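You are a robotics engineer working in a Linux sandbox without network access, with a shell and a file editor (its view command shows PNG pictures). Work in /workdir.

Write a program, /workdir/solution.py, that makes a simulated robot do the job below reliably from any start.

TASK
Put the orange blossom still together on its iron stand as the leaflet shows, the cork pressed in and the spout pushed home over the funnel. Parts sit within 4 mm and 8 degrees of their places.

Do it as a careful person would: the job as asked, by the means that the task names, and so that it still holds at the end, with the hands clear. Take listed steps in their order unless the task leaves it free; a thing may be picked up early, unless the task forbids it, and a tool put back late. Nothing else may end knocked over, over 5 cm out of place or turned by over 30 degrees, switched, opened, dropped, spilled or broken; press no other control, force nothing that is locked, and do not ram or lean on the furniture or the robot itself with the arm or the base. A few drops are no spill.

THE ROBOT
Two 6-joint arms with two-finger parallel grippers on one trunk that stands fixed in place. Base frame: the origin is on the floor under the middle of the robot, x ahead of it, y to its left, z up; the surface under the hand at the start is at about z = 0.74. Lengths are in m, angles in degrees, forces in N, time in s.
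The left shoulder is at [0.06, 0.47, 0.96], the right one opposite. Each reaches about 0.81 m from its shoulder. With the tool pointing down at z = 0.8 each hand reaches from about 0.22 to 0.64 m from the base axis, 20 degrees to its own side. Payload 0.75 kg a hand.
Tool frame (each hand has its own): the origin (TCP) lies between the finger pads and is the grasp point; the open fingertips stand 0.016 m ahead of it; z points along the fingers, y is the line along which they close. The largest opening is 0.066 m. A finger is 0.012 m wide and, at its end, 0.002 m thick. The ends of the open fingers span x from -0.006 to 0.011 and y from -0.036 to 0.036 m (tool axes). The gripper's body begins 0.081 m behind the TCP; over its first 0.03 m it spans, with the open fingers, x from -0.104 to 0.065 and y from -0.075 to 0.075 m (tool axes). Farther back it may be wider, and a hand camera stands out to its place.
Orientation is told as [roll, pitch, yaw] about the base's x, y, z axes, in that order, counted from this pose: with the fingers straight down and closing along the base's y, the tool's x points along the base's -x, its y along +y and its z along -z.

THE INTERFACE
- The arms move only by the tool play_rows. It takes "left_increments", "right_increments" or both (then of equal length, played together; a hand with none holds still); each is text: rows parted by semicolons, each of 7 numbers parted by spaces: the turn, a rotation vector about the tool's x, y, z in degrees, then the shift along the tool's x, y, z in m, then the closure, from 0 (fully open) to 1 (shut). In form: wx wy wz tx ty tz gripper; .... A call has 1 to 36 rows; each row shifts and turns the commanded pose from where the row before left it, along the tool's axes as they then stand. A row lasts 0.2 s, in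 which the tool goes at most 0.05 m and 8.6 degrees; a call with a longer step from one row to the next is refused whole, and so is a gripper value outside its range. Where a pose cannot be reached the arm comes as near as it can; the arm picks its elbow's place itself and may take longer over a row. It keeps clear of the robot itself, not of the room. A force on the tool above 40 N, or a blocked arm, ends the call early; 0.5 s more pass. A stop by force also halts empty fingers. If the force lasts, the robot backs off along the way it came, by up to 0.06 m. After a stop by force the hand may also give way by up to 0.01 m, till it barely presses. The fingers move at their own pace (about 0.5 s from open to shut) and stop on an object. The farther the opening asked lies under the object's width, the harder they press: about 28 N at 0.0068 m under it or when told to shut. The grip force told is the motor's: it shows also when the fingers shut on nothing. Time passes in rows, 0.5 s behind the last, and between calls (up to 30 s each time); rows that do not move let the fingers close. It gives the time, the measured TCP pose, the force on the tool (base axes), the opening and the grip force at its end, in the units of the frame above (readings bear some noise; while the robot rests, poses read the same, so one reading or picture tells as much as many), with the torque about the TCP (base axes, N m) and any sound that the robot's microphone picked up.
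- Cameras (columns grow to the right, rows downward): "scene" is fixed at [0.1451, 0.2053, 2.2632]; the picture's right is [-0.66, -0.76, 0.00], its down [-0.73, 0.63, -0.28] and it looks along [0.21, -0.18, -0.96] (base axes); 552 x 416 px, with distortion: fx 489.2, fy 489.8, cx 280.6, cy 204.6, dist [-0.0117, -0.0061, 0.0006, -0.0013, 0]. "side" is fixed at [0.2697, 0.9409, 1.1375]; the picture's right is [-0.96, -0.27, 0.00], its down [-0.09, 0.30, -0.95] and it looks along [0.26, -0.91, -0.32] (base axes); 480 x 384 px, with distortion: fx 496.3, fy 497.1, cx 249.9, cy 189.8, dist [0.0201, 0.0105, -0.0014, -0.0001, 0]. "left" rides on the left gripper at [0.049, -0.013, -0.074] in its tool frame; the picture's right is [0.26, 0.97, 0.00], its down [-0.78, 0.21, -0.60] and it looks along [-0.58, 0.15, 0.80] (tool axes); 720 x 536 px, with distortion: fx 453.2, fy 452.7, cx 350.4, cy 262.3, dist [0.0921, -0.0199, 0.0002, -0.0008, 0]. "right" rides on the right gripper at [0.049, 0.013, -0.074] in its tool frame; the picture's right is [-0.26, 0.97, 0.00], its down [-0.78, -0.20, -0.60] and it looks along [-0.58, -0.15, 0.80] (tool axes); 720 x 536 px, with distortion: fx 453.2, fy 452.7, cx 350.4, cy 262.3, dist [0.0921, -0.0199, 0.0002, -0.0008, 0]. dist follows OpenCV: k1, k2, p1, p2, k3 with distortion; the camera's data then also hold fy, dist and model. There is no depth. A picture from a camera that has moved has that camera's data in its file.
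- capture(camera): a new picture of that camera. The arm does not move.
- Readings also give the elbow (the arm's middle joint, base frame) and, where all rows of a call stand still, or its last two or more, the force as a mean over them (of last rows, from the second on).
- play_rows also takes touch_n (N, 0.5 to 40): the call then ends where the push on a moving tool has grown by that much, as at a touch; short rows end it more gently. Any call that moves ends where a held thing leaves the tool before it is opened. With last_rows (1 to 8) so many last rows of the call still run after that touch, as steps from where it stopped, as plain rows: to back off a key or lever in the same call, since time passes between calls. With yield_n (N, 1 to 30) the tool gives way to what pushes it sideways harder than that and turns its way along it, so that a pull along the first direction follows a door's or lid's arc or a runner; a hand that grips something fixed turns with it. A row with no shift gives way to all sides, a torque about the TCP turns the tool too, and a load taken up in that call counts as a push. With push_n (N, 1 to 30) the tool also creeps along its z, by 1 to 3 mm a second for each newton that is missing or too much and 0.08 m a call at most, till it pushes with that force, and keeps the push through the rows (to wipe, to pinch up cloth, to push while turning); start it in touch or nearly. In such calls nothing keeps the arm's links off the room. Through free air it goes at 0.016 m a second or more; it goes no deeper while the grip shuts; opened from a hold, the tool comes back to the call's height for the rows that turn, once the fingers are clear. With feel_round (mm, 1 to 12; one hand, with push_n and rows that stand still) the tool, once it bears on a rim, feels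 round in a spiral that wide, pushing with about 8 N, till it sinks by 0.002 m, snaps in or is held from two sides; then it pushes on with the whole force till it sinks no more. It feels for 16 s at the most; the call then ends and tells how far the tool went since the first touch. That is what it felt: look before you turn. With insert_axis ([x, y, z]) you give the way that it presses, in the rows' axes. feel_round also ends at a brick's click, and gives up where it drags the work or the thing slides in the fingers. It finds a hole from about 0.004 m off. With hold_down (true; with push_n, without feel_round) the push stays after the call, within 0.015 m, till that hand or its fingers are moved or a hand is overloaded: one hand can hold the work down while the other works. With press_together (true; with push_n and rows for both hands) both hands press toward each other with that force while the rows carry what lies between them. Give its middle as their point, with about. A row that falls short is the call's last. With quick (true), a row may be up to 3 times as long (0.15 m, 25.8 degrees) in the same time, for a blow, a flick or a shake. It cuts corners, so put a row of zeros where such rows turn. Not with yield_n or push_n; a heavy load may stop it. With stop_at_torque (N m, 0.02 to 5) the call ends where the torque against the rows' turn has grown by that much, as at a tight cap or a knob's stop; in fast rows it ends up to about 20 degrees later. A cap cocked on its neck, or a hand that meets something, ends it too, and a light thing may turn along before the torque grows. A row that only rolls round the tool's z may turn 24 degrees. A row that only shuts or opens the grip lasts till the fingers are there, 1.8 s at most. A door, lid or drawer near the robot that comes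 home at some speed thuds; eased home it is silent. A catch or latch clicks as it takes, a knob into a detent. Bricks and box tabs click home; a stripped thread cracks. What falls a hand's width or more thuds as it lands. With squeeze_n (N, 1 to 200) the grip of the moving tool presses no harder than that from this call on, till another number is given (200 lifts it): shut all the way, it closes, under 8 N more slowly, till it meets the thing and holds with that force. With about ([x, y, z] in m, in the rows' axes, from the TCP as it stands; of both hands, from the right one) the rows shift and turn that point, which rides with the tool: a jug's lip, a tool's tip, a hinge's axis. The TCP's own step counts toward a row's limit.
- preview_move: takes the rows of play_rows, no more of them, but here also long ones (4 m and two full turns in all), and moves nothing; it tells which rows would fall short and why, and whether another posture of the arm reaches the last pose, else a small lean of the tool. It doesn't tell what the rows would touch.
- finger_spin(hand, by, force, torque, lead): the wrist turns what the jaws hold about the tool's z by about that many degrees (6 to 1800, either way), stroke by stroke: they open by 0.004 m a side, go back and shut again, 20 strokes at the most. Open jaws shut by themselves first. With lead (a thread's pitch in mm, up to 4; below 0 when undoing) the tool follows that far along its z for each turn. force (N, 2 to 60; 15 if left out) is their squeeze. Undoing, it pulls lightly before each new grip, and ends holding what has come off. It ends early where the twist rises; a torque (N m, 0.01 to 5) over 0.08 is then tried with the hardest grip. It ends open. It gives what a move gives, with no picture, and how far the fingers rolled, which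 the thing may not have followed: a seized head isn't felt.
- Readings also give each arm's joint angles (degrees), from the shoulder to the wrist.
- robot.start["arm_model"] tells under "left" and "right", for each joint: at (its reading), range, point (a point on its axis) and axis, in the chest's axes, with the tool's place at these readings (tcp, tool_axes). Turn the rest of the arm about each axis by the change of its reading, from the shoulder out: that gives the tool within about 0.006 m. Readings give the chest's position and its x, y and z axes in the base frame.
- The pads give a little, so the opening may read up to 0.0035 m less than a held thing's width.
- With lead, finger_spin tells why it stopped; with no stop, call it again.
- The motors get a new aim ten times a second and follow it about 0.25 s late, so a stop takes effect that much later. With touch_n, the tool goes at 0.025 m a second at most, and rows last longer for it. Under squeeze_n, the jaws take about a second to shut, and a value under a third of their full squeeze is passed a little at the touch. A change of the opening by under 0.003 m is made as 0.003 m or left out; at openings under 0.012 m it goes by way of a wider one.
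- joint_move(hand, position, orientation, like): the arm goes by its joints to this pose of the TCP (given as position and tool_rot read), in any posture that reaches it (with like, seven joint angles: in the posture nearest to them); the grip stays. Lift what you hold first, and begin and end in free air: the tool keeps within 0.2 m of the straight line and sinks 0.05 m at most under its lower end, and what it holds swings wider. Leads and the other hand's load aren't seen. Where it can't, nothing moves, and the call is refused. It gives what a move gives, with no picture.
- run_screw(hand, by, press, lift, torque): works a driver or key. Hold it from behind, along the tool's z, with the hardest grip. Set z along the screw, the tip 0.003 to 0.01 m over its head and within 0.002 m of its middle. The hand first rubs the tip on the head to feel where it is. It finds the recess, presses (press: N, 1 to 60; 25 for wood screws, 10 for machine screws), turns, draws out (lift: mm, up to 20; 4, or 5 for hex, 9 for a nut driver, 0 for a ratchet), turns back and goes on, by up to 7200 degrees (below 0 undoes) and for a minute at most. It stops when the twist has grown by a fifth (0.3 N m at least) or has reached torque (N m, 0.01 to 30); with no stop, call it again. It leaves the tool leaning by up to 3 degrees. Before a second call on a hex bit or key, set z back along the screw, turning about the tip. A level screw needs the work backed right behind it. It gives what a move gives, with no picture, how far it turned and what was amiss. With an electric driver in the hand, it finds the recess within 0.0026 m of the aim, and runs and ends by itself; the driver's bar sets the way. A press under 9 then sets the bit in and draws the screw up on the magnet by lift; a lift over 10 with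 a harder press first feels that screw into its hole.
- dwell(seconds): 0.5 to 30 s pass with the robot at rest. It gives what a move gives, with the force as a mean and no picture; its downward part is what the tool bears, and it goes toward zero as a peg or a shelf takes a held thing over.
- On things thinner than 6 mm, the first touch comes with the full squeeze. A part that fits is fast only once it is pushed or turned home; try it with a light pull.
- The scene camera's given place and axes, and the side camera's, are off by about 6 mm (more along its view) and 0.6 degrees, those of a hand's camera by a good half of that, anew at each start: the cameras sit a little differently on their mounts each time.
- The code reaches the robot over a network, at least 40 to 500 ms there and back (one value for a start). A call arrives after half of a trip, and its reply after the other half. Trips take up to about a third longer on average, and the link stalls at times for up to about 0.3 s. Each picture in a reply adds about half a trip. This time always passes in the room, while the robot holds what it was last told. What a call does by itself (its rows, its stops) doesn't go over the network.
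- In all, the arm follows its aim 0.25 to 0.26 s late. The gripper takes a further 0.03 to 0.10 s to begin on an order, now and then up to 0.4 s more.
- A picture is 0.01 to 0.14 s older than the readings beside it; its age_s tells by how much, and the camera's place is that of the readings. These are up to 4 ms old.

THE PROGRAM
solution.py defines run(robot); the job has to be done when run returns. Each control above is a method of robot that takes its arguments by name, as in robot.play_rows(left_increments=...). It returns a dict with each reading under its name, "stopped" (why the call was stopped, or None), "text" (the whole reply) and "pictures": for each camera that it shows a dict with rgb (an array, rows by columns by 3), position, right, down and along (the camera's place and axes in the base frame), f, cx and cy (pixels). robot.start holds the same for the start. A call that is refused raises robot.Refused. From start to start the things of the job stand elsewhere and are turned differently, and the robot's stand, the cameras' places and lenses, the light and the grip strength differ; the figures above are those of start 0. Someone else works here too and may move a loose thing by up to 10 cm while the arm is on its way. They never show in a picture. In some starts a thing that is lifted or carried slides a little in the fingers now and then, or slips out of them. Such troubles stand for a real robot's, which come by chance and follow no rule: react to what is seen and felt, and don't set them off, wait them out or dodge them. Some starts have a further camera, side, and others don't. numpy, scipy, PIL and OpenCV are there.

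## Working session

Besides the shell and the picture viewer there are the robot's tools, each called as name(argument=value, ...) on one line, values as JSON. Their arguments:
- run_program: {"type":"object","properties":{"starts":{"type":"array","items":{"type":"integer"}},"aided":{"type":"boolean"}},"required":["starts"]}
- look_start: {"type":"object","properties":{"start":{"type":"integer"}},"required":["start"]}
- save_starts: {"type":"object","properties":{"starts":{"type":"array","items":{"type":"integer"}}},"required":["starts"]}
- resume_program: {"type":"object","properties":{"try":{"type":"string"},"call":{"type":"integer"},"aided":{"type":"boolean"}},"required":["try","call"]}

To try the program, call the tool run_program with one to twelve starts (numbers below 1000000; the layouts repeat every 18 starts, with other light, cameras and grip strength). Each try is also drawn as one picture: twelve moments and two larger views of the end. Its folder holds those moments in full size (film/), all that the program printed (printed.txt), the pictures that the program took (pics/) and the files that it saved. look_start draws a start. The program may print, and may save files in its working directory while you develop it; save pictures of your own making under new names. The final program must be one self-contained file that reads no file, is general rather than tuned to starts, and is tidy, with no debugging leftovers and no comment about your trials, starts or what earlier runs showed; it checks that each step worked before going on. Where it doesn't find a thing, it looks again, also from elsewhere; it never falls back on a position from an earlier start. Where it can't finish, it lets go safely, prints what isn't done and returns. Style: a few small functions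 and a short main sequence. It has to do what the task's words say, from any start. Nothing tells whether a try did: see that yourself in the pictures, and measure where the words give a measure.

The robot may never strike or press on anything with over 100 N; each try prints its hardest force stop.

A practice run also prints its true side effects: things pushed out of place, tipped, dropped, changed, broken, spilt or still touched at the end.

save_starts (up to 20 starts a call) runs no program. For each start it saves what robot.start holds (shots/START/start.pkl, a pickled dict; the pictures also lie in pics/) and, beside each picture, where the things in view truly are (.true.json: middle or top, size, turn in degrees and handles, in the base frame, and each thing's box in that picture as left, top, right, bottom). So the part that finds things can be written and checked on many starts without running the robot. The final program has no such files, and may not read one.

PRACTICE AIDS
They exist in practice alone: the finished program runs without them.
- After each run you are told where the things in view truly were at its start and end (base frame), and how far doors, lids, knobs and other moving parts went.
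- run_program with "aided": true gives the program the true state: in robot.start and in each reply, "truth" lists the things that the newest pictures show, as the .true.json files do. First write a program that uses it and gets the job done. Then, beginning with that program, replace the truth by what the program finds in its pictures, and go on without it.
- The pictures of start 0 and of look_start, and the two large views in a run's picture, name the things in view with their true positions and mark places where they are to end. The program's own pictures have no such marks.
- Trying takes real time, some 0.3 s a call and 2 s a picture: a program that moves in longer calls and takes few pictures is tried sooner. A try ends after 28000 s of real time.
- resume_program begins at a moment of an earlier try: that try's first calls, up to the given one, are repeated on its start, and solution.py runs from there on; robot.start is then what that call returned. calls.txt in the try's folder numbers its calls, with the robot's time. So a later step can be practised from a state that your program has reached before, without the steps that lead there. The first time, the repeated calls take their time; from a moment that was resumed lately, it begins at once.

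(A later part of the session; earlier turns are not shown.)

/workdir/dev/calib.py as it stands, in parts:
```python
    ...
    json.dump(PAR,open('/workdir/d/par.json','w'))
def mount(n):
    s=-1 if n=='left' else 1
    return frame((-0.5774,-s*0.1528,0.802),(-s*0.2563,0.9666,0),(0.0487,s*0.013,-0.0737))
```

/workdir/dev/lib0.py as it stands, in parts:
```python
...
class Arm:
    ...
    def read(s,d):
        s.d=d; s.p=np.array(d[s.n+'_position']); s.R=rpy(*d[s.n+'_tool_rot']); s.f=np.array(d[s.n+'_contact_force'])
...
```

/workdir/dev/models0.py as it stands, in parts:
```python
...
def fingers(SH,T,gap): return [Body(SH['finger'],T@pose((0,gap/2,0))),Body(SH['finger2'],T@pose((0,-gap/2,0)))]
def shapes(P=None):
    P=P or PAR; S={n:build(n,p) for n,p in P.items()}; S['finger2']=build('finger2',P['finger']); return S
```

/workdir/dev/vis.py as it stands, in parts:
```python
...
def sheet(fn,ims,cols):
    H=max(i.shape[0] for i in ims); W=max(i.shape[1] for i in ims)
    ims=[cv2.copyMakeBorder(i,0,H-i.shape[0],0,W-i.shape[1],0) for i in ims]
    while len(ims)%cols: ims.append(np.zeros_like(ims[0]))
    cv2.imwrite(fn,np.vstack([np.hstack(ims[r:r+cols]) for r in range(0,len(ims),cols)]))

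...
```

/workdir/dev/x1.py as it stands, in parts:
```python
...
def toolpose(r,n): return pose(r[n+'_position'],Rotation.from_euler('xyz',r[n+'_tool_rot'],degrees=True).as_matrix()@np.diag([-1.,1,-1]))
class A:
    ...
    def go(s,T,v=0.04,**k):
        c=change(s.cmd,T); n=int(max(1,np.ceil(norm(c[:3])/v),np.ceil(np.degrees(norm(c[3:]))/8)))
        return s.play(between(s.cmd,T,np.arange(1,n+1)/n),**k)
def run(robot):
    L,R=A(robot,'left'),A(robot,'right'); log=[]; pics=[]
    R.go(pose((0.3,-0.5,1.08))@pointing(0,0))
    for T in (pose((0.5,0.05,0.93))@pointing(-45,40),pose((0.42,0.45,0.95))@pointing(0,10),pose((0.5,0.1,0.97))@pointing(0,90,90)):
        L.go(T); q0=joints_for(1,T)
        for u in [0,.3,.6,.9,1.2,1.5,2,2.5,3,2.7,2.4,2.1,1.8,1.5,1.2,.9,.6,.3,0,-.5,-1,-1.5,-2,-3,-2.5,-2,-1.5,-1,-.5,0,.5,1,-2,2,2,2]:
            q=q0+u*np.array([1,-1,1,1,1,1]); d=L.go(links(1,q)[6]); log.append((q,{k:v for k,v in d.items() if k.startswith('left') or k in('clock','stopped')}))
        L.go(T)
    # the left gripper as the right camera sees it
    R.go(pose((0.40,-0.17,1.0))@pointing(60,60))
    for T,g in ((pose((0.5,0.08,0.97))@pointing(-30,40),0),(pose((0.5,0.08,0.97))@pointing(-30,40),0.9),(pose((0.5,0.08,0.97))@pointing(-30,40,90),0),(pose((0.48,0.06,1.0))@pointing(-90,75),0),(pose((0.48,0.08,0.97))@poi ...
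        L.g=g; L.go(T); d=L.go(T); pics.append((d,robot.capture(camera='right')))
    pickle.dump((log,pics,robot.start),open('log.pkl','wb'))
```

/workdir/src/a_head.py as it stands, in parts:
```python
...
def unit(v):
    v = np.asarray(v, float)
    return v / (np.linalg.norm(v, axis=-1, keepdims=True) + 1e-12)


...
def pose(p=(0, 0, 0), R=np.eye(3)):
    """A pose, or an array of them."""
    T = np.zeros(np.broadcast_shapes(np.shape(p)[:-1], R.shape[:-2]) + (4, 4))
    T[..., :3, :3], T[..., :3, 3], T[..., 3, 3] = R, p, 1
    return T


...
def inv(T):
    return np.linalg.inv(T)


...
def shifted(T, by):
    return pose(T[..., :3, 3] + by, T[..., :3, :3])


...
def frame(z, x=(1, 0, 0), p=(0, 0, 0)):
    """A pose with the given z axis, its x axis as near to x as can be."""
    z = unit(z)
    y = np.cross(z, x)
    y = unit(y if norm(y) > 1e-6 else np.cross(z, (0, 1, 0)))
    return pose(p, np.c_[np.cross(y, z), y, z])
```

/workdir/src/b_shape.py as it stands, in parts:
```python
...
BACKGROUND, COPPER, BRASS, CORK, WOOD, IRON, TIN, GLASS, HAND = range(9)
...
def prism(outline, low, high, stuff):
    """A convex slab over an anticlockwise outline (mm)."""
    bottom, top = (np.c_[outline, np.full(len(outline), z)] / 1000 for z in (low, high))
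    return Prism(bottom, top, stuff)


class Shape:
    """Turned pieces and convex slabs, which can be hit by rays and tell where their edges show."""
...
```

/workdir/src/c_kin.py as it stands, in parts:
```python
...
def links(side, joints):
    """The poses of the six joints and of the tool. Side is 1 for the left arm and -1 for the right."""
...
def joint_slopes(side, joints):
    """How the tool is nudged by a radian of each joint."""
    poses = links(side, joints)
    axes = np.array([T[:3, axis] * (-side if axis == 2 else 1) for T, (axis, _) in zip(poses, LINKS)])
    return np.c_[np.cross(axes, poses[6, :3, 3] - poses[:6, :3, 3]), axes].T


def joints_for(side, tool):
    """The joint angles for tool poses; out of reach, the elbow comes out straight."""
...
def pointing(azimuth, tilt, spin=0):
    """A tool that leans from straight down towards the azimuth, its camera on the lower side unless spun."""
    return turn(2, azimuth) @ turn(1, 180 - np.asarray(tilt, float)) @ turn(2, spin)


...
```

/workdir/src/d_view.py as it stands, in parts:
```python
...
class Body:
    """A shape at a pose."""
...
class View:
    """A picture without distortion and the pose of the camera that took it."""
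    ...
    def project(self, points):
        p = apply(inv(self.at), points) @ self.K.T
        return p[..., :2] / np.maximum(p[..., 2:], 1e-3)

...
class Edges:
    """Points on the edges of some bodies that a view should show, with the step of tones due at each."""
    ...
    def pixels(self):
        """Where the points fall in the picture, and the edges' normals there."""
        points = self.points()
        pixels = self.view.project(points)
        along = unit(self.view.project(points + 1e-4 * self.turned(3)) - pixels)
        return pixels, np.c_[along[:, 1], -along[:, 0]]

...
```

View /workdir/v/o.png

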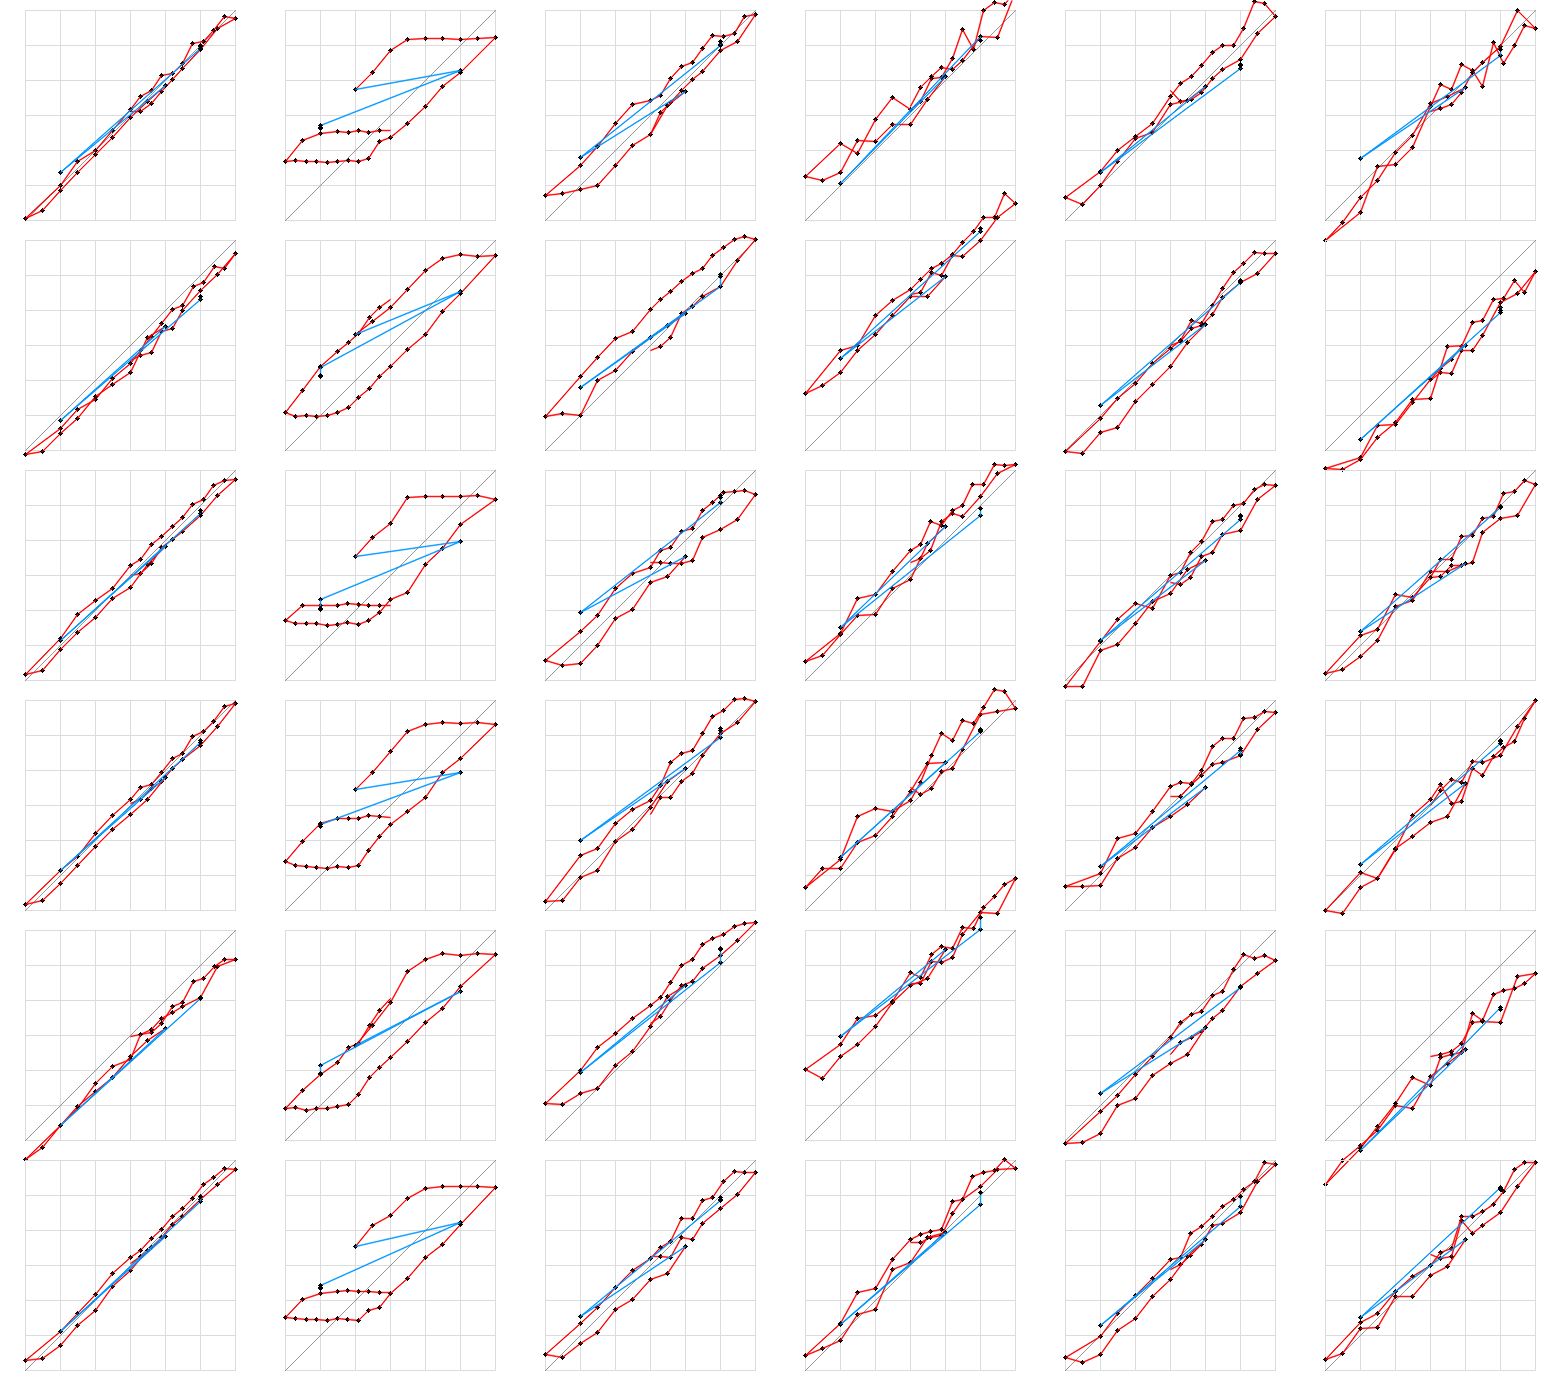

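```bash
cd /workdir && cat > dev/t12.py <<'EOF'
exec(open('/workdir/dev/vis.py').read()); exec(open('/workdir/src/c_kin.py').read())
MO=pickle.load(open('d/mounts.pkl','rb')); SH=shapes(); ims=[]
log,pics,s=pickle.load(open(f'runs/010_start1/log.pkl','rb'))
print(s['left_tool_rot'],s['left_position'],s['right_tool_rot'])
for d,c in pics:
    v=View(c['pictures']['right']); v.at=toolpose(d,'right')@MO[1,'right']; T=toolpose(d,'left')
    F=fingers(SH,T,d['left_finger_gap']); box=Body(Shape(prism([(-104,-75),(65,-75),(65,75),(-104,75)],-111,-81,HAND)),T)
    im=np.clip(255*(v.rgb/255)**0.5,0,255).astype(np.uint8)[:,:,::-1].copy()
    for p in Edges(v,F+[box],apart=8).pixels()[0]: cv2.circle(im,tuple(p.astype(int)),1,(0,255,0),-1)
    cv2.circle(im,tuple(v.project((T@MO[1,'left'])[:3,3]).astype(int)),4,(0,0,255),-1)
    ims.append(im[::-1,::-1].copy())
sheet('v/o.png',ims,2)
EOF
python3 dev/t12.py
```

```text
[0.7, 0.3, -0.1] [0.2812, 0.0702, 1.057] [-0.5, 0.3, 0.0]
```

View /workdir/v/o.png

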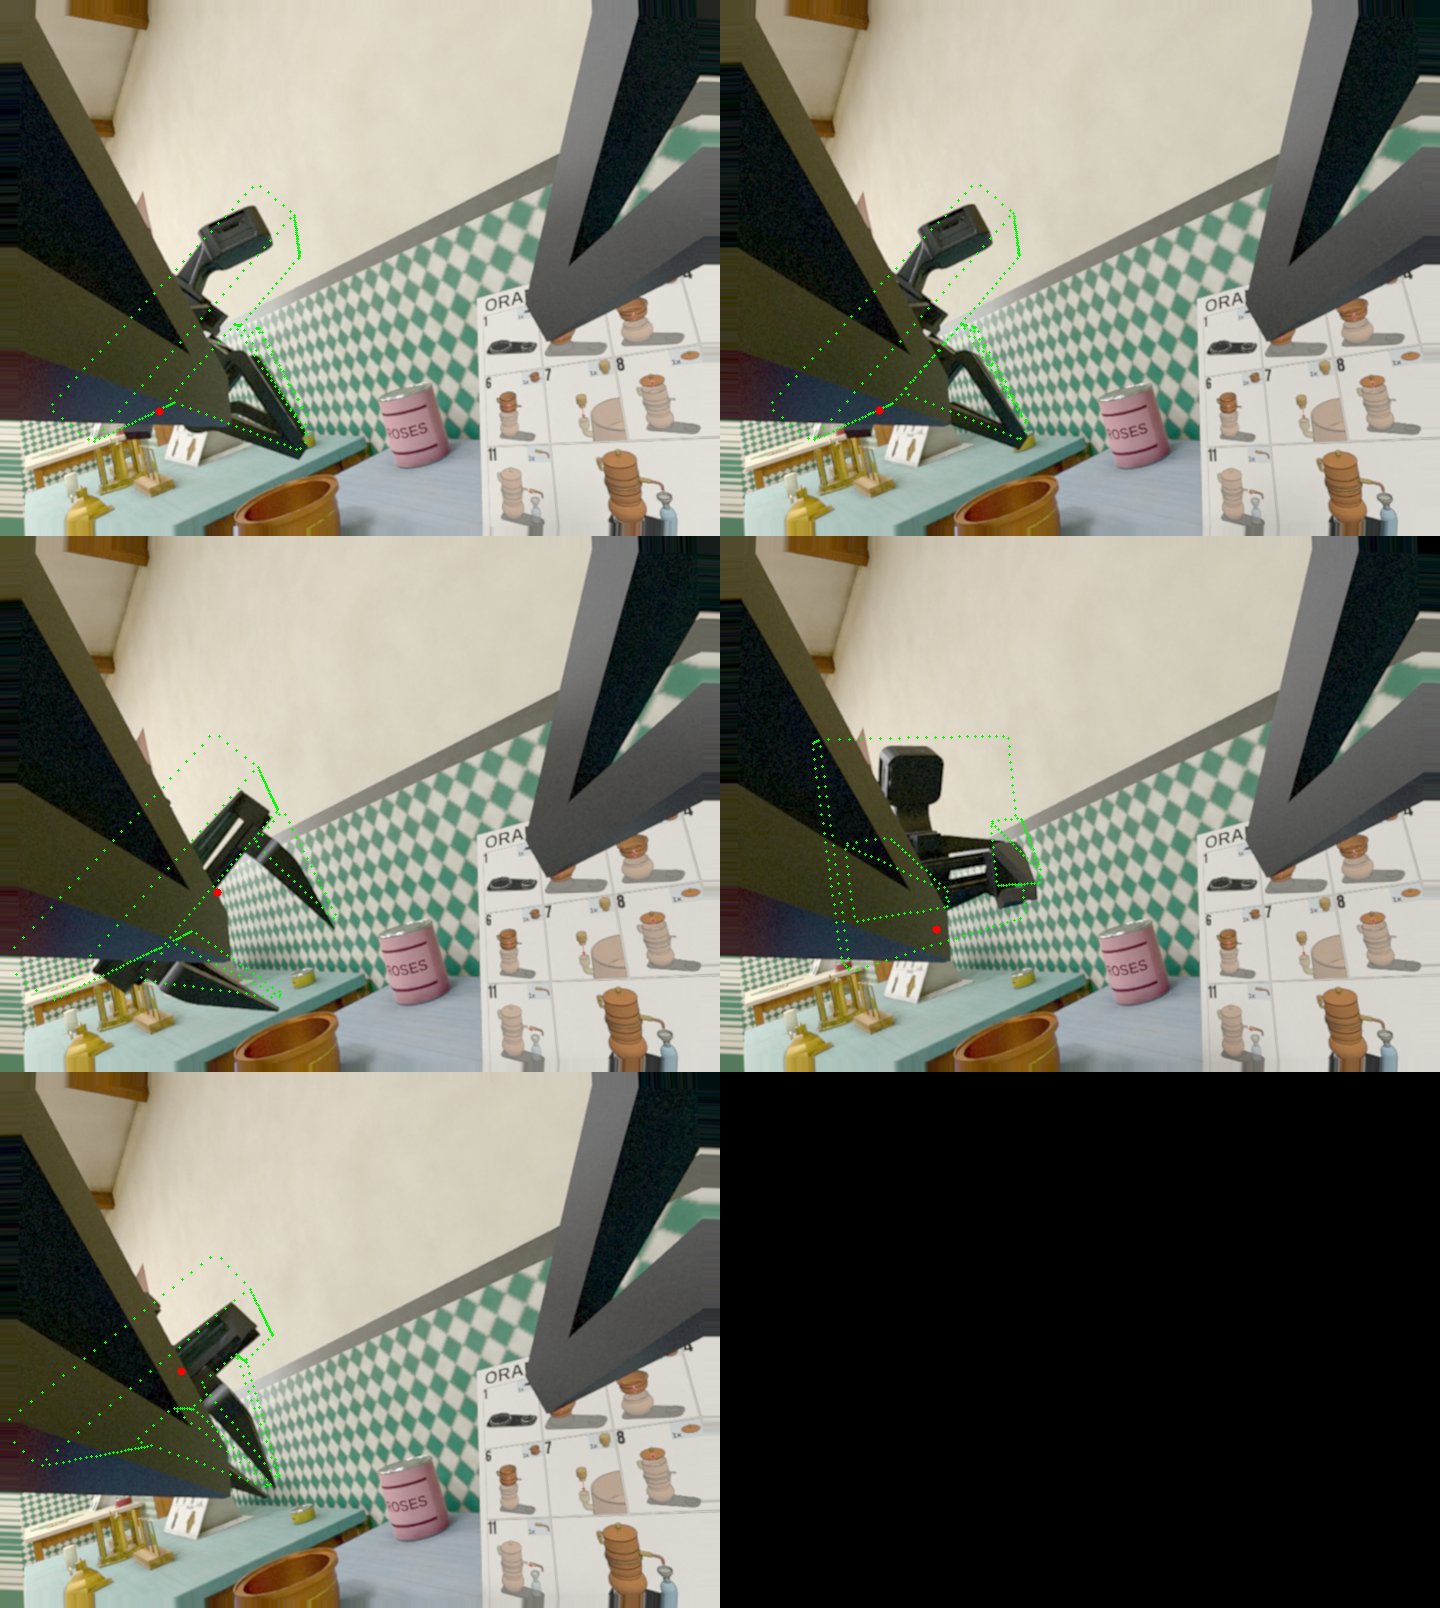

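```bash
cd /workdir && python3 - <<'EOF'
s=open('dev/x1.py').read()
s=s[:s.index('def run(')]
s+='''def mount(n):
    s=-1 if n=='left' else 1
    return frame((-0.5774,-s*0.1528,0.802),(-s*0.2563,0.9666,0),(0.0487,s*0.013,-0.0737))
def aim(n,target,dist,R,uv=(350,200)):
    C=R@mount(n); ray=unit([(uv[0]-350.4)/453,(uv[1]-262.3)/453,1]); return shifted(R,np.array(target)-C[:3,3]-C[:3,:3]@ray*dist)
'''
open('dev/xlib.py','w').write(s)
open('dev/x2.py','w').write('''
P=np.array([0.44,0.08,1.04])
TR=aim('right',P,0.33,pointing(75,50))
TS=[(pose(P)@R@pose((0,0,0.09)),g) for R,g in ((pointing(-15,30),0),(pointing(-15,30),0.9),(pointing(-15,30,-90),0),(pointing(-15,30,90),0.9),(pointing(-100,85),0),(pointing(-15,80),0))]
def run(robot):
    L,R=A(robot,'left'),A(robot,'right'); pics=[]
    R.go(pose((0.3,-0.4,1.08))@pointing(0,0)); R.go(TR)
    for T,g in TS:
        L.g=g; L.go(T); d=L.go(T); pics.append((d,robot.capture(camera='right')))
    pickle.dump((0,pics,robot.start),open('log.pkl','wb'))
''')
EOF
cat src/a_head.py src/c_kin.py dev/xlib.py dev/x2.py > solution.py; python3 - <<'EOF'
exec(open('/workdir/solution.py').read())
print(joints_for(-1,TR).round(),TR[:3,3])
for T,g in TS: print(joints_for(1,T).round())
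EOF
```

```text
[ 36.  -8. 106.  41.  48. -58.] [ 0.35277204 -0.13738564  1.09788412]
[ 49.  30.  70. -20.  56.  42.]
[ 49.  30.  70. -20.  56.  42.]
[ 49.  30.  70. -20.  56. 132.]
[ 49.  30.  70. -20.  56. -48.]
[  35.   34.   81.   96.   65. -115.]
[  53.   27.   91. -109.   40.  122.]
```

run_program(starts=[1])

```text
start 1: the program ran to its end; ended at 28 s after 20 calls; force stops 0; side effects: none; picture: runs/011_start1/film.png
truly, at the start (base frame, m): iron stand middle [0.626, -0.074, 0.748], turned -92.0 degrees; copper boiler middle [0.403, 0.346, 0.79], turned 84.0 degrees; blossom pan middle [0.613, 0.393, 0.776], turned -7.0 degrees; sieve disc middle [0.43, 0.079, 0.755], turned -174.0 degrees; cork ring middle [0.596, 0.162, 0.745], turned -97.0 degrees; copper cooler middle [0.789, -0.435, 0.792], turned 14.0 degrees; copper lid middle [0.496, -0.557, 0.765], turned -56.0 degrees; blossom water bottle middle [0.474, -0.261, 0.792], turned 117.0 degrees; tin funnel middle [0.464, -0.386, 0.763], turned -139.0 degrees; spout pipe middle [0.487, -0.07, 0.748], turned -112.0 degrees; cork stopper middle [0.589, -0.257, 0.753], turned 144.0 degrees; funnel block middle [0.395, -0.165, 0.751], turned -90.0 degrees; stopper block middle [0.385, -0.25, 0.749], turned -90.0 degrees
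truly, at the end (base frame, m): iron stand middle [0.626, -0.074, 0.748], turned -92.0 degrees; copper boiler middle [0.403, 0.346, 0.79], turned 84.0 degrees; blossom pan middle [0.613, 0.393, 0.776], turned -7.0 degrees; sieve disc middle [0.43, 0.079, 0.755], turned -174.0 degrees; cork ring middle [0.596, 0.162, 0.745], turned -97.0 degrees; copper cooler middle [0.789, -0.435, 0.792], turned 14.0 degrees; copper lid middle [0.496, -0.557, 0.765], turned -56.0 degrees; blossom water bottle middle [0.474, -0.261, 0.792], turned 117.0 degrees; tin funnel middle [0.464, -0.386, 0.763], turned -139.0 degrees; spout pipe middle [0.487, -0.07, 0.748], turned -112.0 degrees; cork stopper middle [0.589, -0.257, 0.753], turned 144.0 degrees; funnel block middle [0.395, -0.165, 0.751], turned -90.0 degrees; stopper block middle [0.385, -0.25, 0.749], turned -90.0 degrees; leaflet middle [0.868, -0.023, 0.873], turned -79.0 degrees
```

```bash
cd /workdir && sed -i 's/010_start1/011_start1/' dev/t12.py && python3 - <<'EOF'
s=open('/workdir/dev/t12.py').read()
s=s.replace("ims.append(im[::-1,::-1].copy())","ims.append(cv2.resize(im[::-1,::-1][120:520,160:560],None,fx=1.33,fy=1.33))").replace("ims,2)","ims,3)")
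open('/workdir/dev/t12.py','w').write(s)
EOF
python3 dev/t12.py
```

```text
[0.7, 0.3, -0.1] [0.2812, 0.0702, 1.057] [-0.5, 0.3, 0.0]
```

View /workdir/v/o.png

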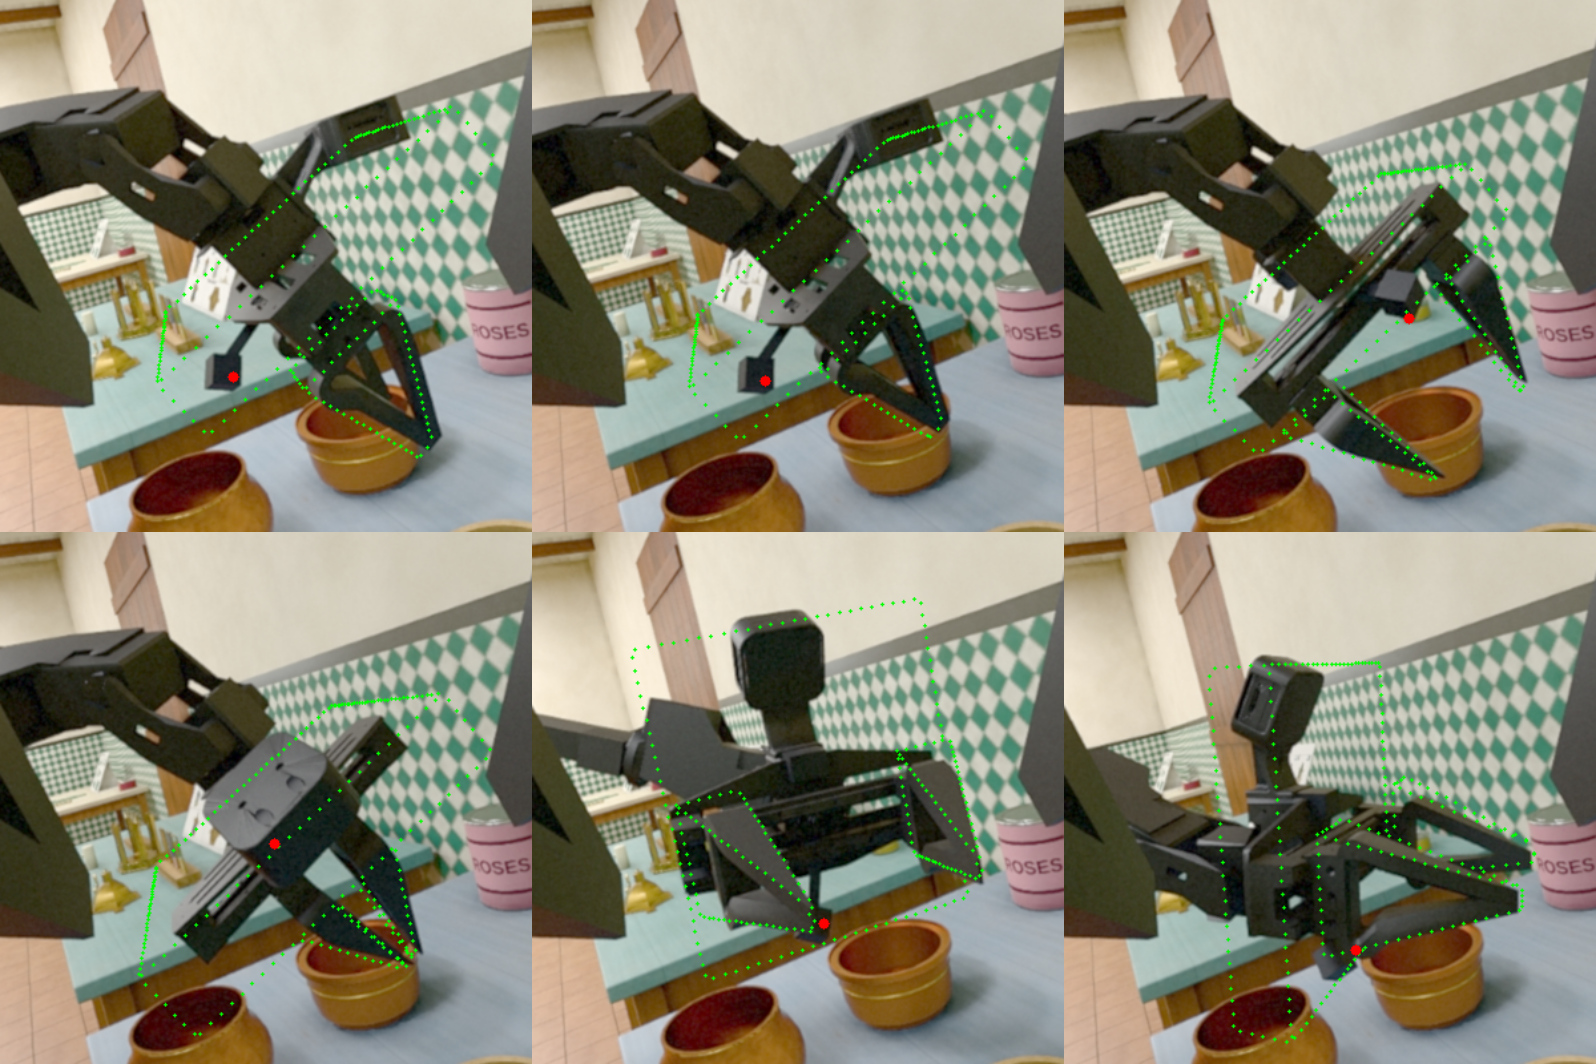

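```bash
cd /workdir && cat > dev/t13.py <<'EOF'
for f in ('src/a_head.py','src/c_kin.py','dev/xlib.py'): exec(open(f).read())
np.set_printoptions(precision=2,suppress=True,linewidth=170)
im=np.full((2*300,6*260,3),255,np.uint8)
for si,st in enumerate((1,4)):
    log,pics,s=pickle.load(open(f'runs/010_start{st}/log.pkl','rb'))
    T0=toolpose(s,'left'); E=pose(T0[:3,3])@pointing(0,0)@inv(T0)
    Q=np.array([joints_for(1,E@links(1,q)[6]) for q,d in log]); G=np.array([joints_for(1,toolpose(d,'left')) for q,d in log])
    tau=np.array([joint_slopes(1,g).T@np.r_[d['left_contact_force'],d['left_torque']] for g,(q,d) in zip(G,log)])
    for p in range(3):
        sl=slice(36*p,36*p+36); e=(Q-G)[sl]; print(st,p,'mean lag',e.mean(0),'mean tau',tau[sl].mean(0),'Nm/deg',np.array([np.polyfit(e[:,j],tau[sl,j],1)[0] for j in range(6)]),'sd tau',tau[sl].std(0))
        for j in range(6):
            sc=[30,30,30,300,300,300][j]
            for a,b in zip(e[:,j],tau[sl,j]): cv2.circle(im,(int(j*260+130+60*a),int(si*300+150-sc*b)),2,[(255,0,0),(0,150,0),(0,0,255)][p],-1)
            cv2.drawMarker(im,(j*260+130,si*300+150),(0,0,0),0,120)
cv2.imwrite('v/o.png',im)
EOF
python3 dev/t13.py
```

```text
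1 0 mean lag [ 0.   -0.57  0.13  0.06 -0.96 -0.05] mean tau [-0.04  0.23 -0.04 -0.01 -0.07  0.  ] Nm/deg [-0.66 -0.37 -2.91 -0.04 -1.99 -0.02] sd tau [0.33 0.69 1.49 0.05 0.96 0.03]
1 1 mean lag [ 0.25 -0.37  0.36 -0.56 -0.98  0.56] mean tau [-0.02  0.16 -0.14 -0.   -0.18  0.  ] Nm/deg [-0.57  0.13 -2.91 -0.17 -2.5  -0.02] sd tau [0.23 0.27 1.6  0.12 1.05 0.03]
1 2 mean lag [ 0.06 -0.13 -0.26 -0.44  0.5   0.77] mean tau [-0.02  0.29  0.13  0.04 -0.13 -0.01] Nm/deg [ 3.02 -1.25 -0.9  -1.02 -2.1  -0.06] sd tau [0.78 1.21 0.59 0.42 0.95 0.03]
4 0 mean lag [ 0.05 -0.52  0.25 -0.18 -1.09  0.2 ] mean tau [ 0.02  0.27 -0.07 -0.   -0.09 -0.01] Nm/deg [-0.65 -0.32 -3.06 -0.08 -2.34 -0.03] sd tau [0.31 0.55 1.34 0.07 0.9  0.04]
4 1 mean lag [ 0.32 -0.23  0.37 -0.63 -1.08  0.63] mean tau [-0.05  0.21 -0.13 -0.02 -0.19  0.  ] Nm/deg [-0.25  0.16 -3.94 -0.19 -2.64 -0.03] sd tau [0.22 0.27 1.51 0.12 1.01 0.04]
4 2 mean lag [ 0.03 -0.04 -0.16 -0.56  0.56  0.84] mean tau [ 0.07  0.4   0.13  0.03 -0.18 -0.  ] Nm/deg [ 2.99 -1.22 -1.07 -0.97 -2.48 -0.09] sd tau [0.69 1.15 0.49 0.38 0.9  0.04]
```

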